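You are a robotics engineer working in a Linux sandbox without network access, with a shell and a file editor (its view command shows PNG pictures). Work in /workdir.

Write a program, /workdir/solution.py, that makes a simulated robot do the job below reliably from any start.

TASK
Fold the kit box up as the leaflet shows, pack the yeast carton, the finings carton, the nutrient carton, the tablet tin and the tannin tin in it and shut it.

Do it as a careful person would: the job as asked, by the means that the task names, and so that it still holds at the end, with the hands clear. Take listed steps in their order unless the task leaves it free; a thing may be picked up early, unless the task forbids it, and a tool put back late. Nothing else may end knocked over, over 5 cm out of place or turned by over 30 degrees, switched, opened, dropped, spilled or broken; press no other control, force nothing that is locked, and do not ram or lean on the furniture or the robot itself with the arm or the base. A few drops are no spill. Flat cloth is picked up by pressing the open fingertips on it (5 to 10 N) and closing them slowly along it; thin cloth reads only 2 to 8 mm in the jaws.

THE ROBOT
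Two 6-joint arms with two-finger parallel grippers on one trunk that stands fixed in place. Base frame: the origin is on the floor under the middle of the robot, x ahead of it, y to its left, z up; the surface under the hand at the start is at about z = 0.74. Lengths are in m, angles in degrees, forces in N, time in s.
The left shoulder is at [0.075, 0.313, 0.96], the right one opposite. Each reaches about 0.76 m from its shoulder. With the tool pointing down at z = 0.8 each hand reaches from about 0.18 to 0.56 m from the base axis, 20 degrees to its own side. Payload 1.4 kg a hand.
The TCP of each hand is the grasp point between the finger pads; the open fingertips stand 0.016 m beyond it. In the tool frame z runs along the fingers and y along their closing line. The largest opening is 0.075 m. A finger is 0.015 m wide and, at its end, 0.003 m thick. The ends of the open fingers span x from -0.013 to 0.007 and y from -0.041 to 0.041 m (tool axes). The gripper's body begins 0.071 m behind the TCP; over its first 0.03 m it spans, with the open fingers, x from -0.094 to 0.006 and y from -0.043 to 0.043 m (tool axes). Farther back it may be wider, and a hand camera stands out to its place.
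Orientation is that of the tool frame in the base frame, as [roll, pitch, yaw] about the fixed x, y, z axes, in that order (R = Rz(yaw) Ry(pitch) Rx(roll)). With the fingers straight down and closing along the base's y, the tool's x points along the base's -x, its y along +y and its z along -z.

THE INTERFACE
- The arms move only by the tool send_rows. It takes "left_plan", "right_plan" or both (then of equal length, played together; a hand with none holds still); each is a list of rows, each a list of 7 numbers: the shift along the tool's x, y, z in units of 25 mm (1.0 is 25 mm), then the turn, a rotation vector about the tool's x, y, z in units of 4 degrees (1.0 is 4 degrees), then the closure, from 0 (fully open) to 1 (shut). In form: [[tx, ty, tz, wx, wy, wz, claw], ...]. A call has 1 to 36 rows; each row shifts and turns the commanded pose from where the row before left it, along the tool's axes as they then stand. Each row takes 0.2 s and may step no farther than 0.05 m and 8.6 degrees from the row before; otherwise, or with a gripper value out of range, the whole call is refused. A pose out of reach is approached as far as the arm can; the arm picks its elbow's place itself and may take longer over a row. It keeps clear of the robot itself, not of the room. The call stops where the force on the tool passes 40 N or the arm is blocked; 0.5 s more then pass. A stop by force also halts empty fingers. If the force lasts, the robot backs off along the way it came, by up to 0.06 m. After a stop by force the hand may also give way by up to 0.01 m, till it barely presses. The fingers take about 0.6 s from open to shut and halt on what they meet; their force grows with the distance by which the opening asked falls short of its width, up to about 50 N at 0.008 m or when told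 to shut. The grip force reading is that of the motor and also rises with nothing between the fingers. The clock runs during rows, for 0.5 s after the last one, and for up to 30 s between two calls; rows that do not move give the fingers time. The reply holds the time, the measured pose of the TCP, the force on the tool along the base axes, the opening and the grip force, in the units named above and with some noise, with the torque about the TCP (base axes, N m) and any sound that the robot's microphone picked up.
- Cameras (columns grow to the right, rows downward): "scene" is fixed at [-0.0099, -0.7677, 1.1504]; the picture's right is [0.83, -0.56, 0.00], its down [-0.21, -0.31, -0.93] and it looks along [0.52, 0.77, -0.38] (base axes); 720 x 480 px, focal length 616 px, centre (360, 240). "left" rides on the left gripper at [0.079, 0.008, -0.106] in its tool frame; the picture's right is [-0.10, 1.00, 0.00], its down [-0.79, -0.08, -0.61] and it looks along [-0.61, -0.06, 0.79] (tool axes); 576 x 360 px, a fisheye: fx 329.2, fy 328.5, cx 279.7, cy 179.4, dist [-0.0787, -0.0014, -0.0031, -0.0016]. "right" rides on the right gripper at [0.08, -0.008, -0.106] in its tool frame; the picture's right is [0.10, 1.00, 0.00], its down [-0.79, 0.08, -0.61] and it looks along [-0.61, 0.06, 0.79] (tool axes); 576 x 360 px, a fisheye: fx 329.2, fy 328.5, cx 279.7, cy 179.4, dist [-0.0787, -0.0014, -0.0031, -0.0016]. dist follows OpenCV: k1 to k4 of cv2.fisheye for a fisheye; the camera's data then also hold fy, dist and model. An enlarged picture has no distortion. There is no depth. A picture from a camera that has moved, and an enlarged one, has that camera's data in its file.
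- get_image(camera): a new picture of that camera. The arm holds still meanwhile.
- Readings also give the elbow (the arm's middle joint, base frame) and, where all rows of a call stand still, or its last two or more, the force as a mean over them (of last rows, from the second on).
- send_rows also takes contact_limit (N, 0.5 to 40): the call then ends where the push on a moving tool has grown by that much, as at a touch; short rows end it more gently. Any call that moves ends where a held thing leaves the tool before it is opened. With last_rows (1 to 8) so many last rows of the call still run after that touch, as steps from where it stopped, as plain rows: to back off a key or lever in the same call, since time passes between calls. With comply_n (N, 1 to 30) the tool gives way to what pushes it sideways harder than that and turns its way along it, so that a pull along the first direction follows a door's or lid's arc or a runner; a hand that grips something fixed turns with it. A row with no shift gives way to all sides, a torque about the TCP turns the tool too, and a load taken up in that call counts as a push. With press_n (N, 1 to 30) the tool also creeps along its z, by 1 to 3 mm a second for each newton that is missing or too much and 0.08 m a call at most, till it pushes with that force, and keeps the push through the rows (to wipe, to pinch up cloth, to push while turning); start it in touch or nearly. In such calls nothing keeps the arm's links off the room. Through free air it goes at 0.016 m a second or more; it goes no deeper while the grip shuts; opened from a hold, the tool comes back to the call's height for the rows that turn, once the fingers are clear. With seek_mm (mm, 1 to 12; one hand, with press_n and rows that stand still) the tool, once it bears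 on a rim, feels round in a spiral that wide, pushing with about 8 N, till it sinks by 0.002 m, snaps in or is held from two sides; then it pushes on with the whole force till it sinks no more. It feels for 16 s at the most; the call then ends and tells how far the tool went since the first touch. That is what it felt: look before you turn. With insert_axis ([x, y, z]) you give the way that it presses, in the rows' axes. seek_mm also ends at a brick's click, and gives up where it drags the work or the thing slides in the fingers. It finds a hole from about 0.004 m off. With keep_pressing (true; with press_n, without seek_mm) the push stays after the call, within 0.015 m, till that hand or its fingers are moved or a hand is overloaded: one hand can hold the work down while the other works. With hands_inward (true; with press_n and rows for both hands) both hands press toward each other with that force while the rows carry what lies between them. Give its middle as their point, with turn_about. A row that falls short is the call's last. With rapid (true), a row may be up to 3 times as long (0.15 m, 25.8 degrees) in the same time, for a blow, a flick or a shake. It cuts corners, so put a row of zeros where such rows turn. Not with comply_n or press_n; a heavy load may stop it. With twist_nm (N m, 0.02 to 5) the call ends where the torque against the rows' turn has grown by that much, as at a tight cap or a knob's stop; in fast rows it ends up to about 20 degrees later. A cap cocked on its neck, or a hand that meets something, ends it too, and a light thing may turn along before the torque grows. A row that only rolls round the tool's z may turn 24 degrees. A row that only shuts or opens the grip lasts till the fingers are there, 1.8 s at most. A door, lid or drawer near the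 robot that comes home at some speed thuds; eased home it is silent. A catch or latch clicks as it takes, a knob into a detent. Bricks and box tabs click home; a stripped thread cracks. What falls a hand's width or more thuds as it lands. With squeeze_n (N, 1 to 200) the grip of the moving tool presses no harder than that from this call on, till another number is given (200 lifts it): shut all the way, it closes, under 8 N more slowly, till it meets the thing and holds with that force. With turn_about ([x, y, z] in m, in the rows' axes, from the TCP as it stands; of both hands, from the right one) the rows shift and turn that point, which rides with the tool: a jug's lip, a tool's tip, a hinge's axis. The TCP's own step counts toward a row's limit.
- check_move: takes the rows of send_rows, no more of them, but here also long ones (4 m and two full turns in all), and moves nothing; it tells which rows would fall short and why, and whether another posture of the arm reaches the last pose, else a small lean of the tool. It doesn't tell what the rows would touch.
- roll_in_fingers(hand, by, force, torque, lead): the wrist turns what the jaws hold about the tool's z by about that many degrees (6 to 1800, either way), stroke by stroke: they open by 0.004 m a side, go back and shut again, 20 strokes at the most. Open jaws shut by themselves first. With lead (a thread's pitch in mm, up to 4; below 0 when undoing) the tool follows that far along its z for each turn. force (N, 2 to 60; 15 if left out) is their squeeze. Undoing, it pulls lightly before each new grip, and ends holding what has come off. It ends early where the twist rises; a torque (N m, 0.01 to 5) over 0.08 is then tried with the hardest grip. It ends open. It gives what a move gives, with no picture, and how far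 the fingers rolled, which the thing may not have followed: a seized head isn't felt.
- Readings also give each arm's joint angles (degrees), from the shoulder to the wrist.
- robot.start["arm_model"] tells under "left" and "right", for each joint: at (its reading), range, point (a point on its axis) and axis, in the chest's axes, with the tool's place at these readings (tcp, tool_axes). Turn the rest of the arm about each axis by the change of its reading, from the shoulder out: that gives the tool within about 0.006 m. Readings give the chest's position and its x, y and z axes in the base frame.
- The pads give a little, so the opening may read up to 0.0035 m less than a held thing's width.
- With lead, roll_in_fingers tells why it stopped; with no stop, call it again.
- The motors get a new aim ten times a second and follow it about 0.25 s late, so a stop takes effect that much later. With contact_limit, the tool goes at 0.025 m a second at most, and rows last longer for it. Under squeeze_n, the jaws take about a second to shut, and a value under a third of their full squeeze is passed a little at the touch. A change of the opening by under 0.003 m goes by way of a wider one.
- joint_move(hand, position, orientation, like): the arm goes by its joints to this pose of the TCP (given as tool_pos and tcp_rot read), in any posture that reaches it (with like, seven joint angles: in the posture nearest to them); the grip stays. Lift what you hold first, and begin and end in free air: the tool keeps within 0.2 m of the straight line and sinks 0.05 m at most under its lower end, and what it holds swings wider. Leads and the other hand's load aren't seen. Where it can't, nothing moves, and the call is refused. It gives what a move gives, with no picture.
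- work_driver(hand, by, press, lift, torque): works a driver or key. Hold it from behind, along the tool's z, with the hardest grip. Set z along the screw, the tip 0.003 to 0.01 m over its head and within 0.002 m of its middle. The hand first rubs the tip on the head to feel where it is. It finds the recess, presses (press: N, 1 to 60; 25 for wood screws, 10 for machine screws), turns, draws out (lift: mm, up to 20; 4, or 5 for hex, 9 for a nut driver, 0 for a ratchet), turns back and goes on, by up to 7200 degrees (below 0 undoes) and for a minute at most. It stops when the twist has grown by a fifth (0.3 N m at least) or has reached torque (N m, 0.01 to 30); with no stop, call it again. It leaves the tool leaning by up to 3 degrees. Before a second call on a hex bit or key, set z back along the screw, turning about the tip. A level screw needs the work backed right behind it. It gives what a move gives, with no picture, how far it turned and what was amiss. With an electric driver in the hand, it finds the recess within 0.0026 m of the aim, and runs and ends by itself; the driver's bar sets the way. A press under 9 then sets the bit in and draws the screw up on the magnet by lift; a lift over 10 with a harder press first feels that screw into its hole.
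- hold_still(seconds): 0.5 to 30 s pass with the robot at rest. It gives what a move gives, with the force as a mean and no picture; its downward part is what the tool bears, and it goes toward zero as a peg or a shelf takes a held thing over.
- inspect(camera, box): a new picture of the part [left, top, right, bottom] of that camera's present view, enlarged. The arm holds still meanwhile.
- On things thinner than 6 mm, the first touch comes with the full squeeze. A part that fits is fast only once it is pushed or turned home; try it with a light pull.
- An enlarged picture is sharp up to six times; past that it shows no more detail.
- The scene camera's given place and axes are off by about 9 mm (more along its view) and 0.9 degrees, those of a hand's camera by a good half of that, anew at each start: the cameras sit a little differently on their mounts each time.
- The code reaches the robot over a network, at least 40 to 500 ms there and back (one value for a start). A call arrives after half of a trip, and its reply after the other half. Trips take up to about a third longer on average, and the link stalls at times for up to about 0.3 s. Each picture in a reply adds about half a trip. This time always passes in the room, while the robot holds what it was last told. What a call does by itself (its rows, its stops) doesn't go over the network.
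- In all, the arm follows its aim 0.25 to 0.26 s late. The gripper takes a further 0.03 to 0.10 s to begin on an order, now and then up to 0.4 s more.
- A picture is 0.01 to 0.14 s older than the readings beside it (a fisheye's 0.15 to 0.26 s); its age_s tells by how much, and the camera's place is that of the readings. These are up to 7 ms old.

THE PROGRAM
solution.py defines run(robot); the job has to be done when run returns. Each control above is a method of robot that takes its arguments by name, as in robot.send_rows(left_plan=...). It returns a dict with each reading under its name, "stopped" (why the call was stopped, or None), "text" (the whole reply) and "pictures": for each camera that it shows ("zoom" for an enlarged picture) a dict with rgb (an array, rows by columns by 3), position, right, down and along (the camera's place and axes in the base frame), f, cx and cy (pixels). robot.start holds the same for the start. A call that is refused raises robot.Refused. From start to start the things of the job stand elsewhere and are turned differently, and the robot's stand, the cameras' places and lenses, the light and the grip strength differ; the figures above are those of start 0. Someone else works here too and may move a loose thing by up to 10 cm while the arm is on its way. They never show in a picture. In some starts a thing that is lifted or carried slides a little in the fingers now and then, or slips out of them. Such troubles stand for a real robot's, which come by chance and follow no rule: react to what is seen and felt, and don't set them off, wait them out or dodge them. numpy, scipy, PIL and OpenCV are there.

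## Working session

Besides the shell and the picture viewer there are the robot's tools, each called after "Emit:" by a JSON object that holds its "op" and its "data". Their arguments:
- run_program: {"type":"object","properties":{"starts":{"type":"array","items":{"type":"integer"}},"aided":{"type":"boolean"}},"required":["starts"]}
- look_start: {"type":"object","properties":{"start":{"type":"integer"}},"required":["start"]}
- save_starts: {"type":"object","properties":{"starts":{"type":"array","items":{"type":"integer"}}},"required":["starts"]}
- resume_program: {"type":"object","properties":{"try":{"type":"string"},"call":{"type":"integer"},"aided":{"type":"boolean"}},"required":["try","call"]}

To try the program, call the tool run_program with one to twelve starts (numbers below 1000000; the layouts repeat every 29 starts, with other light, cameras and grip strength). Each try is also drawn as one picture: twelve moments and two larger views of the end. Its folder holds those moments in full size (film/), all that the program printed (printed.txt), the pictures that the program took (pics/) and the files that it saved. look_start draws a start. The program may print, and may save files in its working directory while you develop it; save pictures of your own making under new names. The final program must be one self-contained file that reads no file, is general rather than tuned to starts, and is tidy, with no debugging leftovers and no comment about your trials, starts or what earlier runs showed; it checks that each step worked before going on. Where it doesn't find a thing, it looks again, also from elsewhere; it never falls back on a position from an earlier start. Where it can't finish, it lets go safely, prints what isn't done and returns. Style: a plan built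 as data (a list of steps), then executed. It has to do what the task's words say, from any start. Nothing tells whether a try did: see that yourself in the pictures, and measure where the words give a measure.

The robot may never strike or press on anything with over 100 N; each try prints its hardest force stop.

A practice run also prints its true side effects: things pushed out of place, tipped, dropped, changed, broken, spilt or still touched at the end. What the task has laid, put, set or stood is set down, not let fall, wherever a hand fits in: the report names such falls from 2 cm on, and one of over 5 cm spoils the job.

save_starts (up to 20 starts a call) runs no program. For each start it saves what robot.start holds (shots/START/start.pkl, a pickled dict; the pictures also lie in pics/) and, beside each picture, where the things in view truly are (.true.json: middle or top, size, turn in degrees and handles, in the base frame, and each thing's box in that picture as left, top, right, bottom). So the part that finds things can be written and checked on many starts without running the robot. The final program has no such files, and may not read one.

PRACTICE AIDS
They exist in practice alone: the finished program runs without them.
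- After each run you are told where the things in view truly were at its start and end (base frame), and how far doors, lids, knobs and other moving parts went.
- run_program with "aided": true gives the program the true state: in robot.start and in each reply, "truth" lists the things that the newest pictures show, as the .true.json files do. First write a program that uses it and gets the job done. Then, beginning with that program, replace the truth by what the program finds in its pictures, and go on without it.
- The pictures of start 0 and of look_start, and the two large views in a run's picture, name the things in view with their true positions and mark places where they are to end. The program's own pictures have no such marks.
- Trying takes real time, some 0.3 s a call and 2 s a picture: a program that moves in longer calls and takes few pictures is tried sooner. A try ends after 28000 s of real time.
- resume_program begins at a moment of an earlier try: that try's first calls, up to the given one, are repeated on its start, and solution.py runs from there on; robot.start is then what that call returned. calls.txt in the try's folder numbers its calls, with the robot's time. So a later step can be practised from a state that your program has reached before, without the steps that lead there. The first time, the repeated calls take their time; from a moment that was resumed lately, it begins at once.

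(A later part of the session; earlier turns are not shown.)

View /workdir/pics/m.png

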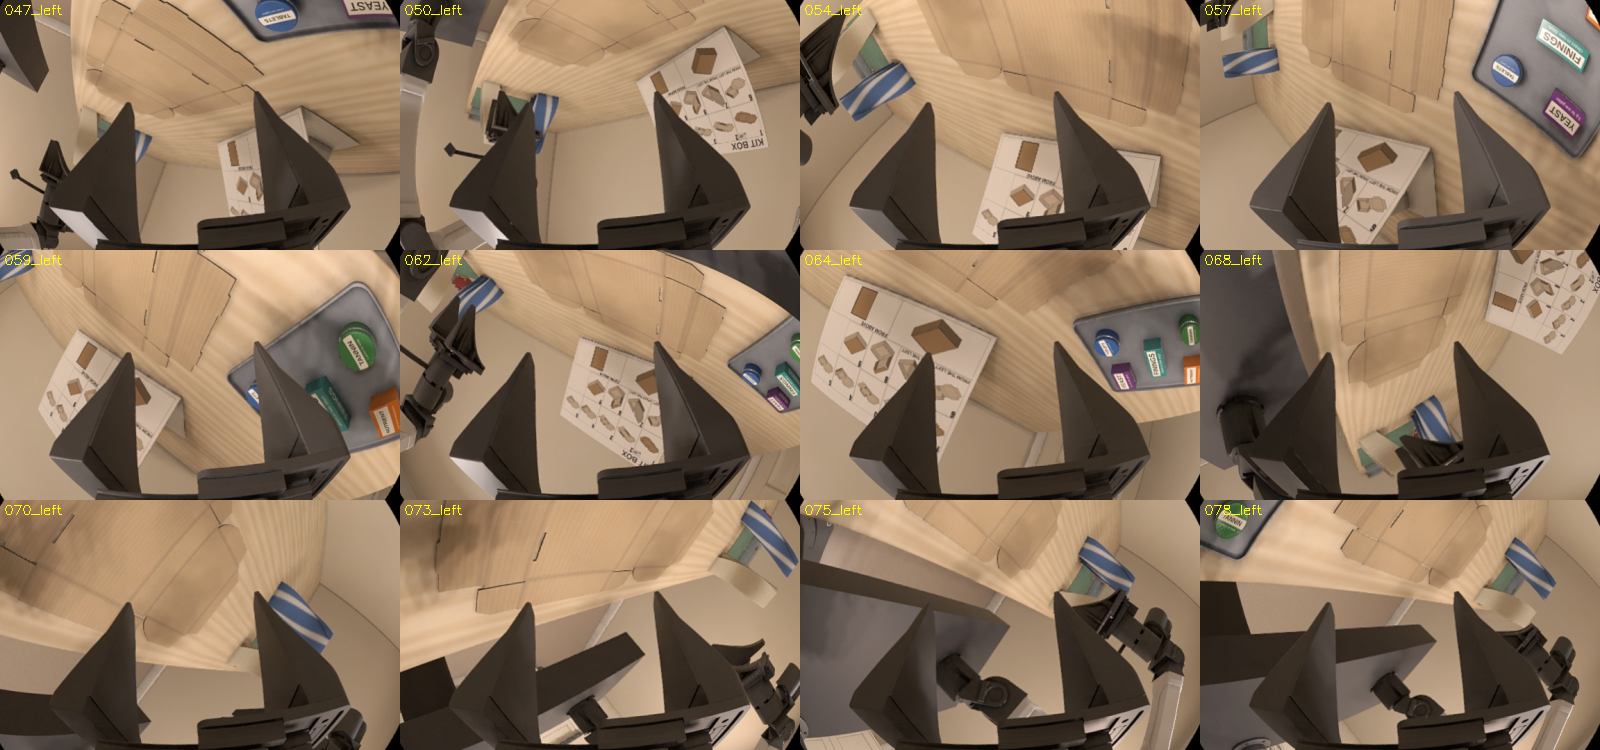

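```bash
cd /workdir; ls; ls dev; wc -l dev/*.py; cat dev/build.sh dev/ck.sh
```

```text
__pycache__
dev
pics
runs
shots
solution.py
start0
an1.py
an10.py
an11.py
an12.py
an13.py
an2.py
an3.py
an4.py
an5.py
an6.py
an7.py
an8.py
an9.py
arms.py
build.sh
cam0.py
ck.sh
dbg.py
exp1.py
exp10.py
exp11.py
exp12.py
exp13.py
exp14.py
exp15.py
exp2.py
exp3.py
exp4.py
exp5.py
exp6.py
exp7.py
exp8.py
exp9.py
flat0.py
fold0.py
kin.py
lib.py
model.py
mont.py
pinch0.py
pinch1.py
state.py
survey.py
t1.py
t2.py
t_find.py
vision.py
    16 dev/an1.py
     9 dev/an10.py
    16 dev/an11.py
    12 dev/an12.py
     9 dev/an13.py
     8 dev/an2.py
    13 dev/an3.py
    14 dev/an4.py
     9 dev/an5.py
    28 dev/an6.py
     7 dev/an7.py
    19 dev/an8.py
     9 dev/an9.py
   222 dev/arms.py
    19 dev/cam0.py
    62 dev/dbg.py
    39 dev/exp1.py
    21 dev/exp10.py
    20 dev/exp11.py
     6 dev/exp12.py
    18 dev/exp13.py
     9 dev/exp14.py
    19 dev/exp15.py
    33 dev/exp2.py
    27 dev/exp3.py
    27 dev/exp4.py
    21 dev/exp5.py
    31 dev/exp6.py
    48 dev/exp7.py
    26 dev/exp8.py
    38 dev/exp9.py
    94 dev/flat0.py
   235 dev/fold0.py
   111 dev/kin.py
   746 dev/lib.py
    77 dev/model.py
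    15 dev/mont.py
    19 dev/pinch0.py
    22 dev/pinch1.py
     1 dev/state.py
   125 dev/survey.py
    14 dev/t1.py
    15 dev/t2.py
    13 dev/t_find.py
   211 dev/vision.py
  2553 total
#!/bin/bash
# usage: build.sh [extra files]  -> ../solution.py and lib.py
cd /workdir/dev
cat kin.py model.py vision.py arms.py $(ls track.py goods.py survey.py steps.py 2>/dev/null) > lib.py
[ $# -gt 0 ] && cat lib.py "$@" > ../solution.py && python3 -m py_compile ../solution.py
exit 0
#!/bin/bash
# ck.sh runs/xxx name : embed that checkpoint as state.py
python3 -c "
import zlib,base64,pickle
b=open('/workdir/$1/ck_$2.pkl','rb').read(); print('resume at call',pickle.loads(b)['n'])
open('/workdir/dev/state.py','w').write('STATE=%r\n'%base64.b64encode(zlib.compress(b)))"
```

```bash
cd /workdir/dev; cat kin.py model.py arms.py
```

```text
import itertools

import cv2
import numpy as np
from scipy.ndimage import gaussian_filter1d, minimum_filter1d
from scipy.optimize import least_squares
from scipy.spatial.transform import Rotation


# ---------------------------------------------------------------- geometry
def unit(v):
    v = np.asarray(v, float)
    return v / np.linalg.norm(v)


def skew(v):
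    return np.array([[0, -v[2], v[1]], [v[2], 0, -v[0]], [-v[1], v[0], 0]])


def rot(vec):
    """Rotation matrix of a rotation vector (radians)."""
    angle = float(np.sqrt(vec[0] ** 2 + vec[1] ** 2 + vec[2] ** 2))
    if angle < 1e-12:
        return np.eye(3)
    k = skew(np.asarray(vec) / angle)
    return np.eye(3) + np.sin(angle) * k + (1 - np.cos(angle)) * (k @ k)


def rotvec(matrix):
    return Rotation.from_matrix(matrix).as_rotvec()


def turn(axis, degrees):
    return rot(unit(axis) * np.radians(degrees))


def pose(rotation=np.eye(3), position=(0, 0, 0)):
    out = np.eye(4)
    out[:3, :3] = rotation
    out[:3, 3] = position
    return out


def inv(frame):
    return pose(frame[:3, :3].T, -frame[:3, :3].T @ frame[:3, 3])


def apply(frame, points):
    return np.asarray(points, float) @ frame[:3, :3].T + frame[:3, 3]


def about(point, axis, degrees):
    """Motion that turns about a line."""
    rotation = turn(axis, degrees)
    return pose(rotation, np.asarray(point, float) - rotation @ np.asarray(point, float))


def blend(a, b, share):
    step = rotvec(a[:3, :3].T @ b[:3, :3])
    return pose(a[:3, :3] @ rot(step * share), a[:3, 3] + (b[:3, 3] - a[:3, 3]) * share)


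def gap(a, b):
    """Distance (m) and angle (degrees) between two poses."""
    return np.linalg.norm(a[:3, 3] - b[:3, 3]), np.degrees(np.linalg.norm(rotvec(a[:3, :3].T @ b[:3, :3])))


class Chain:
    """Kinematics of one arm, in the base frame; joint angles in radians."""

    def __init__(self, model, chest):
        used = [i for i, axis in enumerate(model['axis']) if np.any(axis)]
        self.used = used
        self.zero = np.radians(model['at'])[used]
        self.low, self.high = np.radians(model['range'])[used].T
        self.points = apply(chest, np.array(model['point'])[used])
        self.axes = np.array([unit(model['axis'][i]) for i in used]) @ chest[:3, :3].T
        axes = Rotation.from_matrix(np.array(model['tool_axes']).T).as_matrix()
        self.tool = chest @ pose(axes, model['tcp'])

    def frames(self, q):
        """The tool's pose, and each joint's point and axis."""
        rotation, shift = np.eye(3), np.zeros(3)
        points, axes = np.empty((6, 3)), np.empty((6, 3))
        for i in range(6):
            points[i] = rotation @ self.points[i] + shift
            axes[i] = rotation @ self.axes[i]
            rotation = rot(axes[i] * (q[i] - self.zero[i])) @ rotation
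            shift = points[i] - rotation @ self.points[i]
        return pose(rotation, shift) @ self.tool, points, axes

    def forward(self, q):
        return self.frames(q)[0]

    def jacobian(self, q):
        tool, points, axes = self.frames(q)
        return tool, np.vstack([np.cross(axes, tool[:3, 3] - points).T, axes.T])

    def solve(self, target, seed, margin=0.0, rounds=30):
        """Joint angles nearest to the target, and how far they miss it (m)."""
        q = np.array(seed, float)
        weight = np.array([1, 1, 1, 0.15, 0.15, 0.15])
        for _ in range(rounds):
            tool, jac = self.jacobian(q)
            miss = weight * np.r_[target[:3, 3] - tool[:3, 3], rotvec(target[:3, :3] @ tool[:3, :3].T)]
            if np.linalg.norm(miss) < 2e-5:
                break
            jac = jac * weight[:, None]
            step = np.linalg.solve(jac.T @ jac + 1e-5 * np.eye(6), jac.T @ miss)
            q = np.clip(q + step * min(1.0, 0.4 / np.abs(step).max()), self.low + margin, self.high - margin)
        return q, np.linalg.norm(miss)


# ---------------------------------------------------------------- the box blank
# Box frame: origin under the middle of the floor panel, x across to a side wall,
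# y from the front wall to the lid, z up.  Lengths in m, fold angles in degrees.
CARD = 0.003
UP = np.array([0.0, 0.0, 1.0])
SIDE_X, END_Y, EAR_Y, WALL = 0.1015, 0.0815, 0.0785, 0.049
TOP_Y, INNER_Y, INNER_END = -0.1305, -0.137, -0.1848
LID_Y, FLAP_Y, FLAP_END, WING_X = 0.1305, 0.2835, 0.3235, 0.097
SIDE_END, WING_END = 0.150, 0.137


def mirrored(half):
    return half + [(-x, y) for x, y in half[::-1]]


def make_panels():
    """name: (parent, a point of the crease, direction away from the crease, outline)."""
    panels = {
        'floor': (None, None, None, mirrored([(SIDE_X, END_Y), (SIDE_X, -END_Y)])),
        'front': ('floor', (0, -END_Y), (0, -1), mirrored([(0.103, -END_Y), (0.103, TOP_Y)])),
        'top': ('front', (0, TOP_Y), (0, -1), mirrored([(0.099, TOP_Y), (0.099, INNER_Y)])),
        'inner': ('top', (0, INNER_Y), (0, -1), mirrored([
            (0.099, INNER_Y), (0.096, INNER_END), (0.073, INNER_END), (0.071, -0.1875),
            (0.040, -0.1875), (0.038, INNER_END)])),
        'back': ('floor', (0, END_Y), (0, 1), mirrored([(SIDE_X, LID_Y), (SIDE_X, END_Y)])),
        'lid': ('back', (0, LID_Y), (0, 1), mirrored([(WING_X, FLAP_Y), (WING_X, LID_Y)])),
        'flap': ('lid', (0, FLAP_Y), (0, 1), mirrored([(0.0795, FLAP_END), (0.0905, FLAP_Y)])),
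    }
    for s, tag in ((1, '+'), (-1, '-')):
        def own(points):
            return [(s * x, y) for x, y in points][::s]
        panels['side' + tag] = ('floor', (s * SIDE_X, 0), (s, 0), own([
            (SIDE_X, EAR_Y), (SIDE_END, EAR_Y), (SIDE_END, -EAR_Y), (SIDE_X, -EAR_Y)]))
        panels['front ear' + tag] = ('side' + tag, (s * 0.126, -EAR_Y), (0, -1), own([
            (0.1045, -EAR_Y), (0.148, -EAR_Y), (0.148, -0.119), (0.138, -0.1385), (0.1045, -0.1385)]))
        panels['back ear' + tag] = ('side' + tag, (s * 0.126, EAR_Y), (0, 1), own([
            (0.1045, 0.134), (0.138, 0.134), (0.148, 0.115), (0.148, EAR_Y), (0.1045, EAR_Y)]))
        panels['wing' + tag] = ('lid', (s * WING_X, 0.2), (s, 0), own([
            (WING_X, 0.2765), (WING_END, 0.2612), (WING_END, 0.183), (0.1275, 0.165),
            (0.1165, 0.1485), (0.104, 0.1375), (WING_X, 0.1365)]))
    return panels


PANELS = make_panels()
HINGES = [name for name in PANELS if name != 'floor']


def crease(name):
    """A point and the axis of a panel's crease, on the flat blank."""
    _, point, outward, _ = PANELS[name]
    return np.array([*point, CARD / 2]), np.cross([*outward, 0.0], UP)


def panel_frames(angles):
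    """Where each panel of the flat blank has gone, in the box frame."""
    frames = {'floor': np.eye(4)}
    for name in HINGES:
        frames[name] = frames[PANELS[name][0]] @ about(*crease(name), angles[name])
    return frames


class Box:
    """What is known of the box: its place on the table and its fold angles."""

    def __init__(self, x, y, yaw, table):
        self.place = np.array([x, y, yaw], float)
        self.table = table
        self.angles = dict.fromkeys(HINGES, 0.0)

    def frame(self, place=None):
        x, y, yaw = self.place if place is None else place
        return pose(rot([0, 0, yaw]), [x, y, self.table])

    def panel(self, name, **angles):
        return self.frame() @ panel_frames({**self.angles, **angles})[name]


# ---------------------------------------------------------------- arms
TIP = 0.016            # the fingertips' ends lie this far beyond the TCP
FULL_OPENING = 0.075
LINK_MASS = (0.0, 1.2, 0.9, 0.45, 0.4, 0.8)


def read_pose(reply, side):
    rotation = Rotation.from_euler('xyz', reply[side + '_tcp_rot'], degrees=True).as_matrix()
    return pose(rotation, reply[side + '_tool_pos'])


def read_camera(picture):
    axes = np.array([picture['right'], picture['down'], picture['along']], float).T
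    return pose(Rotation.from_matrix(axes).as_matrix(), picture['position'])


def hand(tip, along, camera_side):
    """Tool pose with the fingertips' middle at tip, fingers pointing along, camera toward camera_side."""
    z = unit(along)
    x = unit(np.asarray(camera_side, float) - z * np.dot(camera_side, z))
    return pose(np.array([x, np.cross(z, x), z]).T, np.asarray(tip, float) - TIP * z)


class Way:
    """One row's goal: true tool pose, opening, and the force (base axes) to bear with at a point of the tool."""

    def __init__(self, tool, opening, force=(0, 0, 0), at=(0, 0, TIP)):
        self.tool, self.opening, self.force, self.at = tool, opening, np.array(force, float), np.array(at, float)


class Arm:
    """One arm with its errors: motor readings, joint friction and the camera's seat."""

    def __init__(self, side, start):
        self.side = side
        self.chain = Chain(start['arm_model'][side], pose(np.array(start['chest axes']).T, start['chest position']))
        self.read = self.chain.zero.copy()
        self.aim = self.read.copy()
        self.lean = np.zeros(6)          # the way each joint last moved
        self.friction = np.radians([[0.4, 1.25, 0.75, 1.1, 1.0, 0.75], [0.45, 1.3, 1.4, 1.0, 0.85, 0.85]])
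        self.softness = 1 / np.array([80.0, 80.0, 80.0, 10.0, 10.0, 10.0])
        self.bearing = np.zeros(6)       # how far the aim lies beyond the goal, to bear on something
        self.errors = np.zeros(24)       # joint offsets, sag, play, camera shift, camera turn
        self.seat = inv(read_pose(start, side)) @ read_camera(start['pictures'][side])
        self.mask = None
        self.take(start)
        self.goal = self.read.copy()
        self.asked = self.opening

    def take(self, reply):
        if self.side + '_tool_pos' not in reply:
            return
        seed = np.radians(reply[self.side + '_joint angles'])[self.chain.used]
        self.read = self.chain.solve(read_pose(reply, self.side), seed, -0.1)[0]
        self.opening = reply[self.side + '_opening']
        self.force = np.array(reply.get(self.side + '_mean force', reply[self.side + '_ft_force']))

    def gravity(self, q):
        tool, points, axes = self.chain.frames(q)
        centres = [points[1], (points[1] + points[2]) / 2, (points[2] + points[3]) / 2, points[4], points[5],
                   apply(tool, [-0.04, 0, -0.09])]
        levers = np.array(centres)[None] - points[:, None]
        moments = np.cross(levers, [0, 0, -9.81]) * (np.triu(np.ones((6, 6))) * LINK_MASS)[..., None]
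        return np.einsum('jk,jk->j', axes, moments.sum(1))

    def state(self):
        return self.read.copy(), self.gravity(self.read) - (0, 6.5, 4.8, 0, 0, 0), self.lean.copy()

    @staticmethod
    def correction(state, errors):
        _, load, lean = state
        return errors[:6] + errors[6:12] * load + errors[12:18] * lean

    def mount(self, errors=None):
        errors = self.errors if errors is None else errors
        return pose(self.seat[:3, :3] @ rot(errors[21:24]), self.seat[:3, 3] + errors[18:21])

    def joints(self, state=None, errors=None):
        state = self.state() if state is None else state
        return state[0] + self.correction(state, self.errors if errors is None else errors)

    def tool(self, state=None, errors=None):
        return self.chain.forward(self.joints(state, errors))

    def camera(self, state=None, errors=None):
        return self.tool(state, errors) @ self.mount(errors)

    def goal_joints(self):
        return self.joints((self.goal, *self.state()[1:]))

    def solve(self, tool, seed=None, margin=0.03):
        """True joint angles for a true tool pose, and how far they miss it."""
        offset = self.errors[:6]
        chain = self.chain
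        low, high = chain.low, chain.high
        chain.low, chain.high = low + offset, high + offset
        out = chain.solve(tool, self.joints() if seed is None else seed, margin)
        chain.low, chain.high = low, high
        return out

    def drag(self):
        return np.where(self.lean > 0, self.friction[0], self.friction[1]) * self.lean

    def aims(self, ways):
        """Motor aims that take the true tool along the ways, friction and contact force allowed for."""
        q, out = self.goal_joints(), []
        for way in ways:
            q, _ = self.solve(way.tool, q)
            load = self.gravity(q) - (0, 6.5, 4.8, 0, 0, 0)
            step = q - self.correction((q, load, self.lean), self.errors) - self.goal
            self.lean = np.clip(self.lean + step / np.radians(0.12), -1, 1)
            self.goal = q - self.correction((q, load, self.lean), self.errors)
            tool, jac = self.chain.jacobian(q)
            torque = jac.T @ np.r_[way.force, np.cross(tool[:3, :3] @ way.at, way.force)]
            self.bearing = self.softness * torque
            out.append((self.goal + self.drag() + self.bearing, way.opening))
        return out

    def row(self, aim, opening):
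        step = inv(self.chain.forward(self.aim)) @ self.chain.forward(aim)
        self.aim, self.asked = aim, opening
        closure = float(np.clip(1 - opening / FULL_OPENING, 0, 1))
        return [*map(float, step[:3, 3] / 0.025), *map(float, np.degrees(rotvec(step[:3, :3])) / 4), closure]

    def learn_friction(self, moved):
        """After a move in free air: how far each joint that moved stayed behind its aim."""
        for j in np.flatnonzero((np.abs(moved) > np.radians(0.3)) & (moved * self.lean > 0) & (np.abs(self.lean) > 0.99)):
            lag = np.clip((self.aim[j] - self.read[j]) * self.lean[j], 0, np.radians(2.6))
            self.friction[int(self.lean[j] < 0), j] += 0.7 * (lag - self.friction[int(self.lean[j] < 0), j])


def between(a, b, step=0.02, angle=5.0):
    """Ways from a (left out) to b."""
    distance, turned = gap(a.tool, b.tool)
    count = max(1, int(np.ceil(max(distance / step, turned / angle, abs(a.opening - b.opening) / 0.02))))
    shift = pose(position=(0, 0, TIP))
    return [Way(blend(a.tool @ shift, b.tool @ shift, s) @ inv(shift), a.opening + (b.opening - a.opening) * s,
                a.force + (b.force - a.force) * s, a.at + (b.at - a.at) * s)
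            for s in np.arange(1, count + 1) / count]


class Mover:
    """Sends rows to the robot and keeps the arms' state."""

    def __init__(self, robot):
        self.robot = robot
        self.arms = {side: Arm(side, robot.start) for side in ('left', 'right')}

    def send(self, aims, **options):
        """aims: {arm: [(motor aim, opening)]}.  Returns why the robot stopped, or None."""
        count = max(len(v) for v in aims.values())
        aims = {arm: v + v[-1:] * (count - len(v)) for arm, v in aims.items()}
        steps, last = [], {arm: (arm.aim, arm.asked) for arm in aims}
        for k in range(count):
            parts = 1
            for arm in aims:
                distance, turned = gap(arm.chain.forward(last[arm][0]), arm.chain.forward(aims[arm][k][0]))
                parts = max(parts, int(np.ceil(max(distance / 0.044, turned / 7.8))))
            for share in np.arange(1, parts + 1) / parts:
                steps.append({arm: (last[arm][0] + (aims[arm][k][0] - last[arm][0]) * share, aims[arm][k][1])
                              for arm in aims})
            last = {arm: aims[arm][k] for arm in aims}
        for first in range(0, len(steps), 36):
            plans = {arm.side + '_plan': [arm.row(*step[arm]) for step in steps[first:first + 36]] for arm in aims}
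            reply = self.robot.send_rows(**plans, **options)
            for arm in self.arms.values():
                arm.take(reply)
            trouble = reply['stopped'] or ('out of reach' if 'out of reach' in reply['text'] else None)
            if trouble:
                for arm in aims:
                    self.reseat(arm, reply)
                return trouble
        return None

    def reseat(self, arm, reply):
        """After a move was cut short, make the arm's present pose its aim again."""
        side = arm.side
        arm.aim, arm.goal, arm.lean, arm.bearing = arm.read.copy(), arm.read.copy(), np.zeros(6), np.zeros(6)
        if 'commanded pose is now the measured one' in (reply['stopped'] or ''):
            return
        try:
            arm.take(self.robot.joint_move(hand=side, position=reply[side + '_tool_pos'],
                                           orientation=reply[side + '_tcp_rot'], like=reply[side + '_joint angles']))
        except self.robot.Refused as refusal:
            print('refused', refusal)

    def follow(self, arm, ways, rest=1, free=False, **options):
        before, aims = arm.read.copy(), arm.aims(ways)
        stopped = self.send({arm: aims + aims[-1:] * rest}, **options)
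        if free and not stopped:
            arm.learn_friction(arm.read - before)
        return stopped

    def here(self, arm):
        return Way(arm.chain.forward(arm.goal_joints()), arm.asked)

    def line(self, arm, way, step=0.02, angle=5.0, **options):
        return self.follow(arm, between(self.here(arm), way, step, angle), **options)

    def swing(self, arm, q, opening):
        """Free move by the joints to true joint angles q."""
        start = arm.goal_joints()
        distance, turned = gap(arm.chain.forward(start), arm.chain.forward(q))
        count = int(max(np.abs(q - start).max() / np.radians(6), distance / 0.03, turned / 7)) + 1
        shares = np.r_[np.arange(1, count) / count, 1 - 0.35 / count, 1.0]
        return self.follow(arm, [Way(arm.chain.forward(start + (q - start) * s), opening) for s in shares], free=True)

    def trim(self, arm, within=0.001, rounds=2):
        """Nudge the joints that rest off their goal, till the fingertips are where they were sent."""
        for _ in range(rounds):
            miss, before = arm.goal - arm.read, arm.read.copy()
            _, jac = arm.chain.jacobian(arm.read)
            if np.linalg.norm(jac[:3] @ miss) < within and np.abs(miss).max() < np.radians(0.7):
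                return
            off = np.abs(miss) * np.maximum(np.linalg.norm(jac[:3], axis=0), 0.08) > within / 2
            onward = off & (miss * arm.lean > 0) & (np.abs(arm.lean) > 0.99)
            arm.lean = np.where(off, np.sign(miss), arm.lean)
            aim = np.where(onward, arm.aim + miss, np.where(off, arm.goal + 0.9 * arm.drag(), arm.aim))
            self.send({arm: [(aim, arm.asked)] * 2})
            arm.learn_friction((arm.read - before) * off * 3)
```

```bash
cd /workdir/dev; cat vision.py survey.py
```

```text
# ---------------------------------------------------------------- pictures
def project(picture, points):
    """Pixels of points given in the camera's frame."""
    x, y, z = points[..., 0], points[..., 1], points[..., 2]
    if picture.get('dist') is not None:
        radius = np.hypot(x, y) + 1e-12
        angle = np.arctan2(radius, z)
        k, square = picture['dist'], angle * angle
        scale = angle * (1 + square * (k[0] + square * (k[1] + square * (k[2] + square * k[3])))) / radius
        scale = np.where(angle > 1.2, 1e4, scale)
    else:
        scale = 1 / np.maximum(z, 1e-5)
    return np.stack([picture['cx'] + picture['f'] * x * scale,
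                     picture['cy'] + picture.get('fy', picture['f']) * y * scale], -1)


def rays(picture, pixels):
    """Unit rays, in the camera's frame, through pixels."""
    pixels = np.asarray(pixels, float)
    x = (pixels[..., 0] - picture['cx']) / picture['f']
    y = (pixels[..., 1] - picture['cy']) / picture.get('fy', picture['f'])
    radius = np.hypot(x, y) + 1e-12
    if picture.get('dist') is not None:
        grid, k = np.linspace(0, 1.35, 400), picture['dist']
        angle = np.interp(radius, grid * np.polyval([k[3], k[2], k[1], k[0], 1], grid ** 2), grid)
    else:
        angle = np.arctan(radius)
    return np.stack([x / radius * np.sin(angle), y / radius * np.sin(angle), np.cos(angle)], -1)


def sample(image, pixels):
    flat = np.clip(pixels.reshape(-1, pixels.shape[-2], 2) - 0.5, -1e4, 1e4).astype(np.float32)
    out = cv2.remap(image, flat[..., 0], flat[..., 1], cv2.INTER_LINEAR)
    return out.reshape(pixels.shape[:-1] + image.shape[2:])


def channels(picture):
    """Per pixel: log brightness, redness (card is redder than the table), and whether it may be card or table."""
    logs = np.log(cv2.GaussianBlur(picture['rgb'].astype(np.float32), (0, 0), 0.6) + 2)
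    light, warmth = logs.mean(2), logs[..., 0] - logs[..., 2]
    redness = logs[..., 0] + 0.45 * logs[..., 2] - 1.45 * logs[..., 1]
    bright = light > np.percentile(light, 60)
    other = (light < np.percentile(light, 80) - 0.5) & (warmth < np.median(warmth[bright]) - 0.2)
    other |= light < np.percentile(light, 80) - 1.7
    other = cv2.morphologyEx(other.astype(np.uint8), cv2.MORPH_OPEN, np.ones((7, 7), np.uint8))
    other = cv2.dilate(other, np.ones((7, 7), np.uint8))
    return np.dstack([light, redness, 1 - other.astype(np.float32)])


def make_edges():
    """Short pieces of the cut edges and creases: panel, middle, direction, outward normal, length, is a crease."""
    pieces = []
    for name, (parent, _, _, outline) in PANELS.items():
        for a, b in zip(np.array(outline), np.array(outline[1:] + outline[:1])):
            length = np.linalg.norm(b - a)
            if length < 0.018:
                continue
            along = (b - a) / length
            outward = np.array([-along[1], along[0]])
            count = max(1, round(length / 0.026))
            for k in range(count):
                middle = a + along * length * (k + 0.5) / count
                beyond = [other for other in PANELS if other != name and cv2.pointPolygonTest(
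                    np.float32(PANELS[other][3]), tuple(middle + 0.0007 * outward), False) > 0]
                if not beyond or beyond[0] == parent:
                    pieces.append((name, [*middle, CARD / 2], [*along, 0], [*outward, 0], length / count, bool(beyond)))
    return [np.array(column) for column in zip(*pieces)]


EDGE_PANEL, EDGE_MIDDLE, EDGE_ALONG, EDGE_OUT, EDGE_LENGTH, EDGE_CREASE = make_edges()
STEP = 0.0005


def flat_profiles(picture, image, camera, reach):
    """How much each edge piece of the flat blank shows at offsets up to reach; camera in the box frame."""
    slit = ~EDGE_CREASE & (np.abs(np.abs(EDGE_MIDDLE[:, 0]) - 0.103) < 0.0025) & (np.abs(EDGE_MIDDLE[:, 1]) < 0.135)
    use = np.flatnonzero(~slit & ~np.isin(EDGE_PANEL, ('top', 'inner')) | ~EDGE_CREASE & (EDGE_PANEL == 'inner'))
    middle, along, outward, folds = EDGE_MIDDLE[use].copy(), EDGE_ALONG[use], EDGE_OUT[use], EDGE_CREASE[use]
    toward = camera[:3, 3] - middle
    facing = ~folds & ((toward * outward).sum(1) / toward[:, 2] * CARD > 0.0008)
    middle[~facing, 2] = CARD
    offsets = np.arange(-reach - 0.004, reach + 0.0041, STEP)
    points = (middle[:, None, None] + offsets[None, None, :, None] * outward[:, None, None]
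              + (np.linspace(-0.45, 0.45, 16)[None, :] * EDGE_LENGTH[use, None])[..., None, None] * along[:, None, None])
    values = sample(image, project(picture, apply(inv(camera), points)))
    light, redness = values[..., 0].mean(1), values[..., 1].mean(1)
    clear = minimum_filter1d(values[..., 2].min(1), 15, axis=1) > 0.99
    rim = -gaussian_filter1d(redness, 2.0, order=1) * 250
    fold = gaussian_filter1d(320 * light - 400 * redness, 2.5, order=2)
    cut = gaussian_filter1d(light, 2.0, order=2) * 67
    answer = np.where(folds[:, None], fold, np.where(facing[:, None], cut, rim)) * clear
    return middle, along, outward, offsets, answer


def peaks(offsets, answer, reach, least=0.3):
    """The best offset of each profile and its weight (0 where there is none)."""
    best = np.argmax(answer * (1 - 0.5 * (offsets / (reach + 0.001)) ** 2) * (np.abs(offsets) <= reach), 1)
    best = np.clip(best, 1, len(offsets) - 2)
    before, top, after = (answer[np.arange(len(best)), best + k] for k in (-1, 0, 1))
    good = (top > least) & (top >= before) & (top >= after) & (before != 0) & (after != 0)
    bend = np.minimum(before - 2 * top + after, -1e-9)
    return offsets[best] + STEP * np.clip(0.5 * (before - after) / bend, -1, 1), np.minimum(top, 1.0) * good


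def edge_misses(seen, camera):
    """Distance (m) of each ray from the edge that it was matched with."""
    middle, along, ray, _ = seen
    across = np.cross(along, ray @ camera[:3, :3].T)
    return ((middle - camera[:3, 3]) * across).sum(1) / np.linalg.norm(across, axis=1)


def nudged(frame, change):
    return pose(rot(change[3:]) @ frame[:3, :3], frame[:3, 3] + change[:3])


def match_flat(picture, camera, reach):
    """Fit the camera (box frame) to the flat blank.  Returns it and the edge pieces that agree."""
    image = channels(picture)
    middle, _, outward, offsets, answer = flat_profiles(picture, image, camera, reach + 0.012)
    shown = np.flatnonzero(answer.any(1))
    if len(shown) < 12:
        return camera, None
    answer = gaussian_filter1d(np.clip(answer, 0, 1), 3)
    centre = middle[shown].mean(0)
    lever = middle - centre
    grid = np.arange(-reach, reach + 1e-6, 0.002)
    shifts = np.stack(np.meshgrid(grid, grid), -1).reshape(-1, 2)
    best = (-1.0, None, None)
    for yaw, scale in itertools.product(np.linspace(-3, 3, 9) * reach, np.array([-1.2, 0, 1.2]) * reach):
        moved = (yaw * np.cross(lever, outward)[:, 2] + scale * (lever * outward).sum(1))[shown, None]
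        index = np.clip(np.round((moved + outward[shown, :2] @ shifts.T - offsets[0]) / STEP), 0, len(offsets) - 1)
        score = answer[shown[:, None], index.astype(int)].sum(0)
        if score.max() > best[0]:
            best = (score.max(), shifts[score.argmax()], yaw)
    camera = inv(pose(position=[*best[1], 0]) @ about(centre, UP, np.degrees(best[2]))) @ camera
    for span in (0.010, 0.007, 0.005, 0.003, 0.003):
        middle, along, outward, offsets, answer = flat_profiles(picture, image, camera, span)
        offset, weight = peaks(offsets, answer, span)
        ray = apply(inv(camera), middle + offset[:, None] * outward)
        seen = [part[weight > 0] for part in (middle, along, ray, weight)]
        if len(seen[0]) < 12:
            return camera, None
        fit = least_squares(lambda x: np.r_[seen[3] * edge_misses(seen, nudged(camera, x)) * 1000, x[:3] / 0.03, x[3:] / 0.1],
                            np.zeros(6), loss='cauchy', f_scale=span * 200, x_scale=[1, 1, 1, 4, 4, 4])
        camera = nudged(camera, fit.x)
    agree = np.abs(edge_misses(seen, camera)) < 0.0015
    return camera, [part[agree] for part in seen]


def table_grid(step):
    return np.stack(np.meshgrid(np.arange(0.0, 0.9, step), np.arange(-0.8, 0.7, step), indexing='ij'), -1)


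def blank_candidates(views, table, count=4):
    """Likely places (x, y, yaw) of the flat blank; views are (picture, camera pose)."""
    step = 0.006
    grid = table_grid(step)
    points = np.dstack([grid, np.full(grid.shape[:2], table + CARD)])
    total = np.zeros(grid.shape[:2], np.float32)
    for picture, camera in views:
        values = sample(cv2.GaussianBlur(channels(picture), (0, 0), 1.2), project(picture, apply(inv(camera), points)))
        clear = (values[..., 2] > 0.99).astype(np.float32)
        if clear.sum() < 500:
            continue
        redness = values[..., 1] - np.median(values[..., 1][clear > 0])
        clear *= np.abs(redness) < 0.09
        around = cv2.GaussianBlur(redness * clear, (0, 0), 9) / (cv2.GaussianBlur(clear, (0, 0), 9) + 1e-6)
        total += np.clip(redness - around, -0.02, 0.02) * clear
    found = []
    for yaw in np.radians(np.arange(0, 360, 4)):
        shape = np.zeros((141, 141), np.uint8)
        for _, _, _, outline in PANELS.values():
            corners = np.array(outline) @ rot([0, 0, yaw])[:2, :2].T / step + 70
            cv2.fillPoly(shape, [np.int32(np.round(corners[:, ::-1] * 8))], 1, shift=3)
        shape = shape.astype(np.float32)
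        score = cv2.filter2D(total, -1, cv2.GaussianBlur(shape, (0, 0), 1) - cv2.GaussianBlur(shape, (0, 0), 7),
                             borderType=cv2.BORDER_CONSTANT)
        at = np.unravel_index(score.argmax(), score.shape)
        found.append((score.max(), np.array([*grid[at], yaw])))
    chosen = []
    for _, place in sorted(found, key=lambda f: -f[0]):
        if all(np.cos(place[2] - other[2]) < 0.96 or np.linalg.norm(place[:2] - other[:2]) > 0.05 for other in chosen):
            chosen.append(place)
    return chosen[:count]


def fingertip_rays(picture, mount, opening):
    """Rays to the two fingertips' corners in an enlarged hand picture, or None if they do not stand out."""
    grey = cv2.GaussianBlur(picture['rgb'].astype(np.float32).mean(2), (0, 0), 0.8)
    found = []
    for expected in project(picture, apply(inv(mount), fingertip_corners(opening))):
        span = int(picture['f'] * 0.13)
        left, top = max(0, int(expected[0]) - span), max(0, int(expected[1]) - span)
        window = grey[top:top + 2 * span, left:left + 2 * span]
        dark, light = np.percentile(window, 4), np.median(window[:span // 2])
        if light < 1.6 * dark + 8:
            return None
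        _, labels, stats, _ = cv2.connectedComponentsWithStats(cv2.morphologyEx(
            (window < 0.55 * dark + 0.45 * light).astype(np.uint8), cv2.MORPH_OPEN, np.ones((3, 3), np.uint8)))
        rows, columns = np.nonzero(labels == 1 + np.argmax(stats[1:, 4]))
        end = rows <= rows.min() + picture['f'] * 0.011
        if rows.min() < 2 or np.ptp(columns[end]) > picture['f'] * 0.04:
            return None
        found.append([left + columns[end].mean() + 0.5, top + rows.min()])
    return rays(picture, found)


def fingertip_corners(opening):
    return np.array([[0.006, s * (opening / 2 + 0.002), 0.0155] for s in (-1, 1)])


# ---------------------------------------------------------------- room to move, and calibration
# Points that bound the hand (tool frame); the fingers' y grows with half the opening.
FINGER_POINTS = np.array([[0.007, 0.003, 0.016], [-0.007, 0.003, 0.016], [0.007, 0.012, -0.015], [-0.028, 0.012, -0.015],
                          [0.007, 0.023, -0.055], [-0.05, 0.02, -0.04], [-0.094, 0.02, -0.05], [-0.094, 0.02, -0.062]])
BODY_POINTS = np.array([[0.006, 0.043, -0.071], [0.006, -0.043, -0.071], [-0.094, 0.043, -0.071], [-0.094, -0.043, -0.071],
                        [-0.094, 0, -0.11], [0.098, 0.02, -0.106], [0.098, -0.02, -0.106], [0.08, 0, -0.087],
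                        [0.08, 0, -0.125], [0.04, 0, -0.108], [-0.01, 0, -0.18], [-0.078, 0, -0.18],
                        [-0.044, 0.034, -0.18], [-0.044, -0.034, -0.18]])
STAND = np.array([[-0.3, -0.455, 0.825], [0.155, 0.455, 0.882]])      # the robot's own shoulder board
ERROR_SPREAD = np.r_[[0.04] * 6, np.radians([1e-3, 0.1, 0.08, 0.3, 0.3, 0.01]), np.radians([0.15] + [0.08] * 5),
                     [0.005] * 3, [0.006] * 3]
ERROR_PRIOR = np.r_[[0.0] * 6, np.radians([0, 0.05, 0.03, 0.3, 0.2, 0]), np.radians([-0.2] + [-0.08] * 5), [0.0] * 6]


def hand_points(tool, opening):
    fingers = FINGER_POINTS + [0, opening / 2, 0]
    return apply(tool, np.vstack([fingers, fingers * [1, -1, 1], BODY_POINTS]))


def stand_clearance(arm, points):
    """Distance of the hand from the robot's shoulder board and from its own arm's foot."""
    board = np.linalg.norm(np.maximum(0, np.maximum(STAND[0] - points, points - STAND[1])), axis=1)
    foot = np.linalg.norm(points[:, :2] - arm.chain.points[0, :2], axis=1) - 0.06
    return min(board.min(), np.where(points[:, 2] > STAND[1, 2], foot, 1.0).min())


def beyond_box(box, points):
    """How far points reach past the flat blank's far side, toward the leaflet that leans back there."""
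    local = apply(inv(box.frame()), points)
    far = np.sign(np.cos(box.place[2]))
    return (far * local[:, 0] - SIDE_END - 0.35 * local[:, 2]).max()


class Survey:
    """Finds the arms' errors and the blank's place together, from many pictures of the flat blank."""

    def __init__(self, mover, box):
        self.mover, self.box = mover, box
        self.views, self.tips = [], {}
        self.table = box.table

    def poses(self, arm, count):
        """Reachable, safe and widely different joint poses from which the hand's camera sees the blank."""
        random = np.random.default_rng(0)
        base, found = arm.chain.points[0], []
        for _ in range(900):
            target = apply(self.box.frame(), [random.uniform(-0.08, 0.08), random.uniform(-0.14, 0.24), 0])
            outward, distance = unit(np.r_[target[:2] - base[:2], 0]), np.linalg.norm(target[:2] - base[:2])
            farness = np.clip((distance - 0.35) * 2.2, 0, 0.8)
            along = unit(np.r_[random.uniform(-0.5, 0.5, 2), -1] + farness * outward)
            side = turn(UP, random.uniform(-105, 105)) @ -outward
            tool = hand(target - along * random.uniform(0.09, 0.19 + max(0.0, distance - 0.5)), along, side)
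            points = hand_points(tool, FULL_OPENING)
            if points[:, 2].min() < self.table + 0.075 or beyond_box(self.box, points) > 0 \
                    or stand_clearance(arm, points) < 0.05:
                continue
            q, miss = arm.solve(tool, seed_for(arm, tool), 0.12)
            if miss < 1e-3:
                found.append(q)
            if len(found) >= 70:
                break
        chosen = [arm.joints()]
        while found and len(chosen) <= count:
            apart = [min(np.linalg.norm((q - c) * [1.5, 1, 1, 1, 1.5, 0.6]) for c in chosen) for q in found]
            chosen.append(found.pop(int(np.argmax(apart))))
        order = [chosen.pop(0)]
        while chosen:
            order.append(chosen.pop(int(np.argmin([np.abs(q - order[-1]).max() for q in chosen]))))
        return order[1:]

    def look(self, arm):
        picture = self.mover.robot.get_image(camera=arm.side)['pictures'][arm.side]
        known = sum(view[0] is arm for view in self.views)
        _, seen = match_flat(picture, inv(self.box.frame()) @ arm.camera(), 0.036 if known < 3 else 0.014)
        if seen is not None and seen[3].sum() > 16:
            self.views.append((arm, arm.state(), seen))
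        if len(self.tips.get(arm, [])) < 2:
            zoom = self.mover.robot.inspect(camera=arm.side, box=[140, 40, 420, 260])['pictures']['zoom']
            tips = fingertip_rays(zoom, arm.mount(), arm.opening)
            if tips is not None:
                self.tips.setdefault(arm, []).append((tips, arm.opening))
        self.adjust(arm)

    def adjust(self, *arms):
        """Least squares over these arms' errors, and over the blank's place if the right arm is among them."""
        free_box = any(arm.side == 'right' for arm in arms)
        views = [view for view in self.views if view[0] in arms]
        spread = np.r_[np.tile(ERROR_SPREAD, len(arms)), [0.05, 0.05, 0.2, 0.002] if free_box else []]
        prior = np.r_[np.tile(ERROR_PRIOR, len(arms)), [*self.box.place, self.table] if free_box else []]
        now = np.r_[np.concatenate([arm.errors for arm in arms]), [*self.box.place, self.box.table] if free_box else []]

        def misses(x):
            errors = {arm: x[24 * k:24 * k + 24] for k, arm in enumerate(arms)}
            to_box = inv(pose(rot([0, 0, x[-2]]), [x[-4], x[-3], x[-1]]) if free_box else self.box.frame())
            parts = [seen[3] * edge_misses(seen, to_box @ arm.camera(state, errors[arm])) * 1000
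                     for arm, state, seen in views]
            parts = [part / (1 + (part / 2.0) ** 2) ** 0.25 * 0.5 for part in parts]
            for arm in arms:
                for tips, opening in self.tips.get(arm, []):
                    corners = apply(inv(arm.mount(errors[arm])), fingertip_corners(opening))
                    parts.append(np.cross(tips, corners).ravel() / 0.0004)
            return np.concatenate(parts + [(x - prior) / spread])

        x = least_squares(misses, now, x_scale=spread, max_nfev=8).x
        for k, arm in enumerate(arms):
            arm.errors = x[24 * k:24 * k + 24]
        if free_box:
            self.box.place, self.box.table = x[-4:-1], x[-1]

    def scatter(self, arm):
        """Root mean square miss (m) of each of the arm's views."""
        return [np.sqrt(np.mean(edge_misses(seen, inv(self.box.frame()) @ arm.camera(state)) ** 2))
                for owner, state, seen in self.views if owner is arm]


def seed_for(arm, tool):
    """Joint angles near the plain elbow-up posture for a tool pose."""
    chain = arm.chain
    offset = tool[:3, 3] - chain.points[0]
    q = np.array([np.arctan2(offset[1], offset[0]) * chain.axes[0, 2], 0.7, 1.4, 0.8, np.pi / 2, 0.0])
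    reached = chain.frames(q)
    q[5] = np.clip(rotvec(tool[:3, :3] @ reached[0][:3, :3].T) @ reached[2][5], -2, 2)
    return q
```

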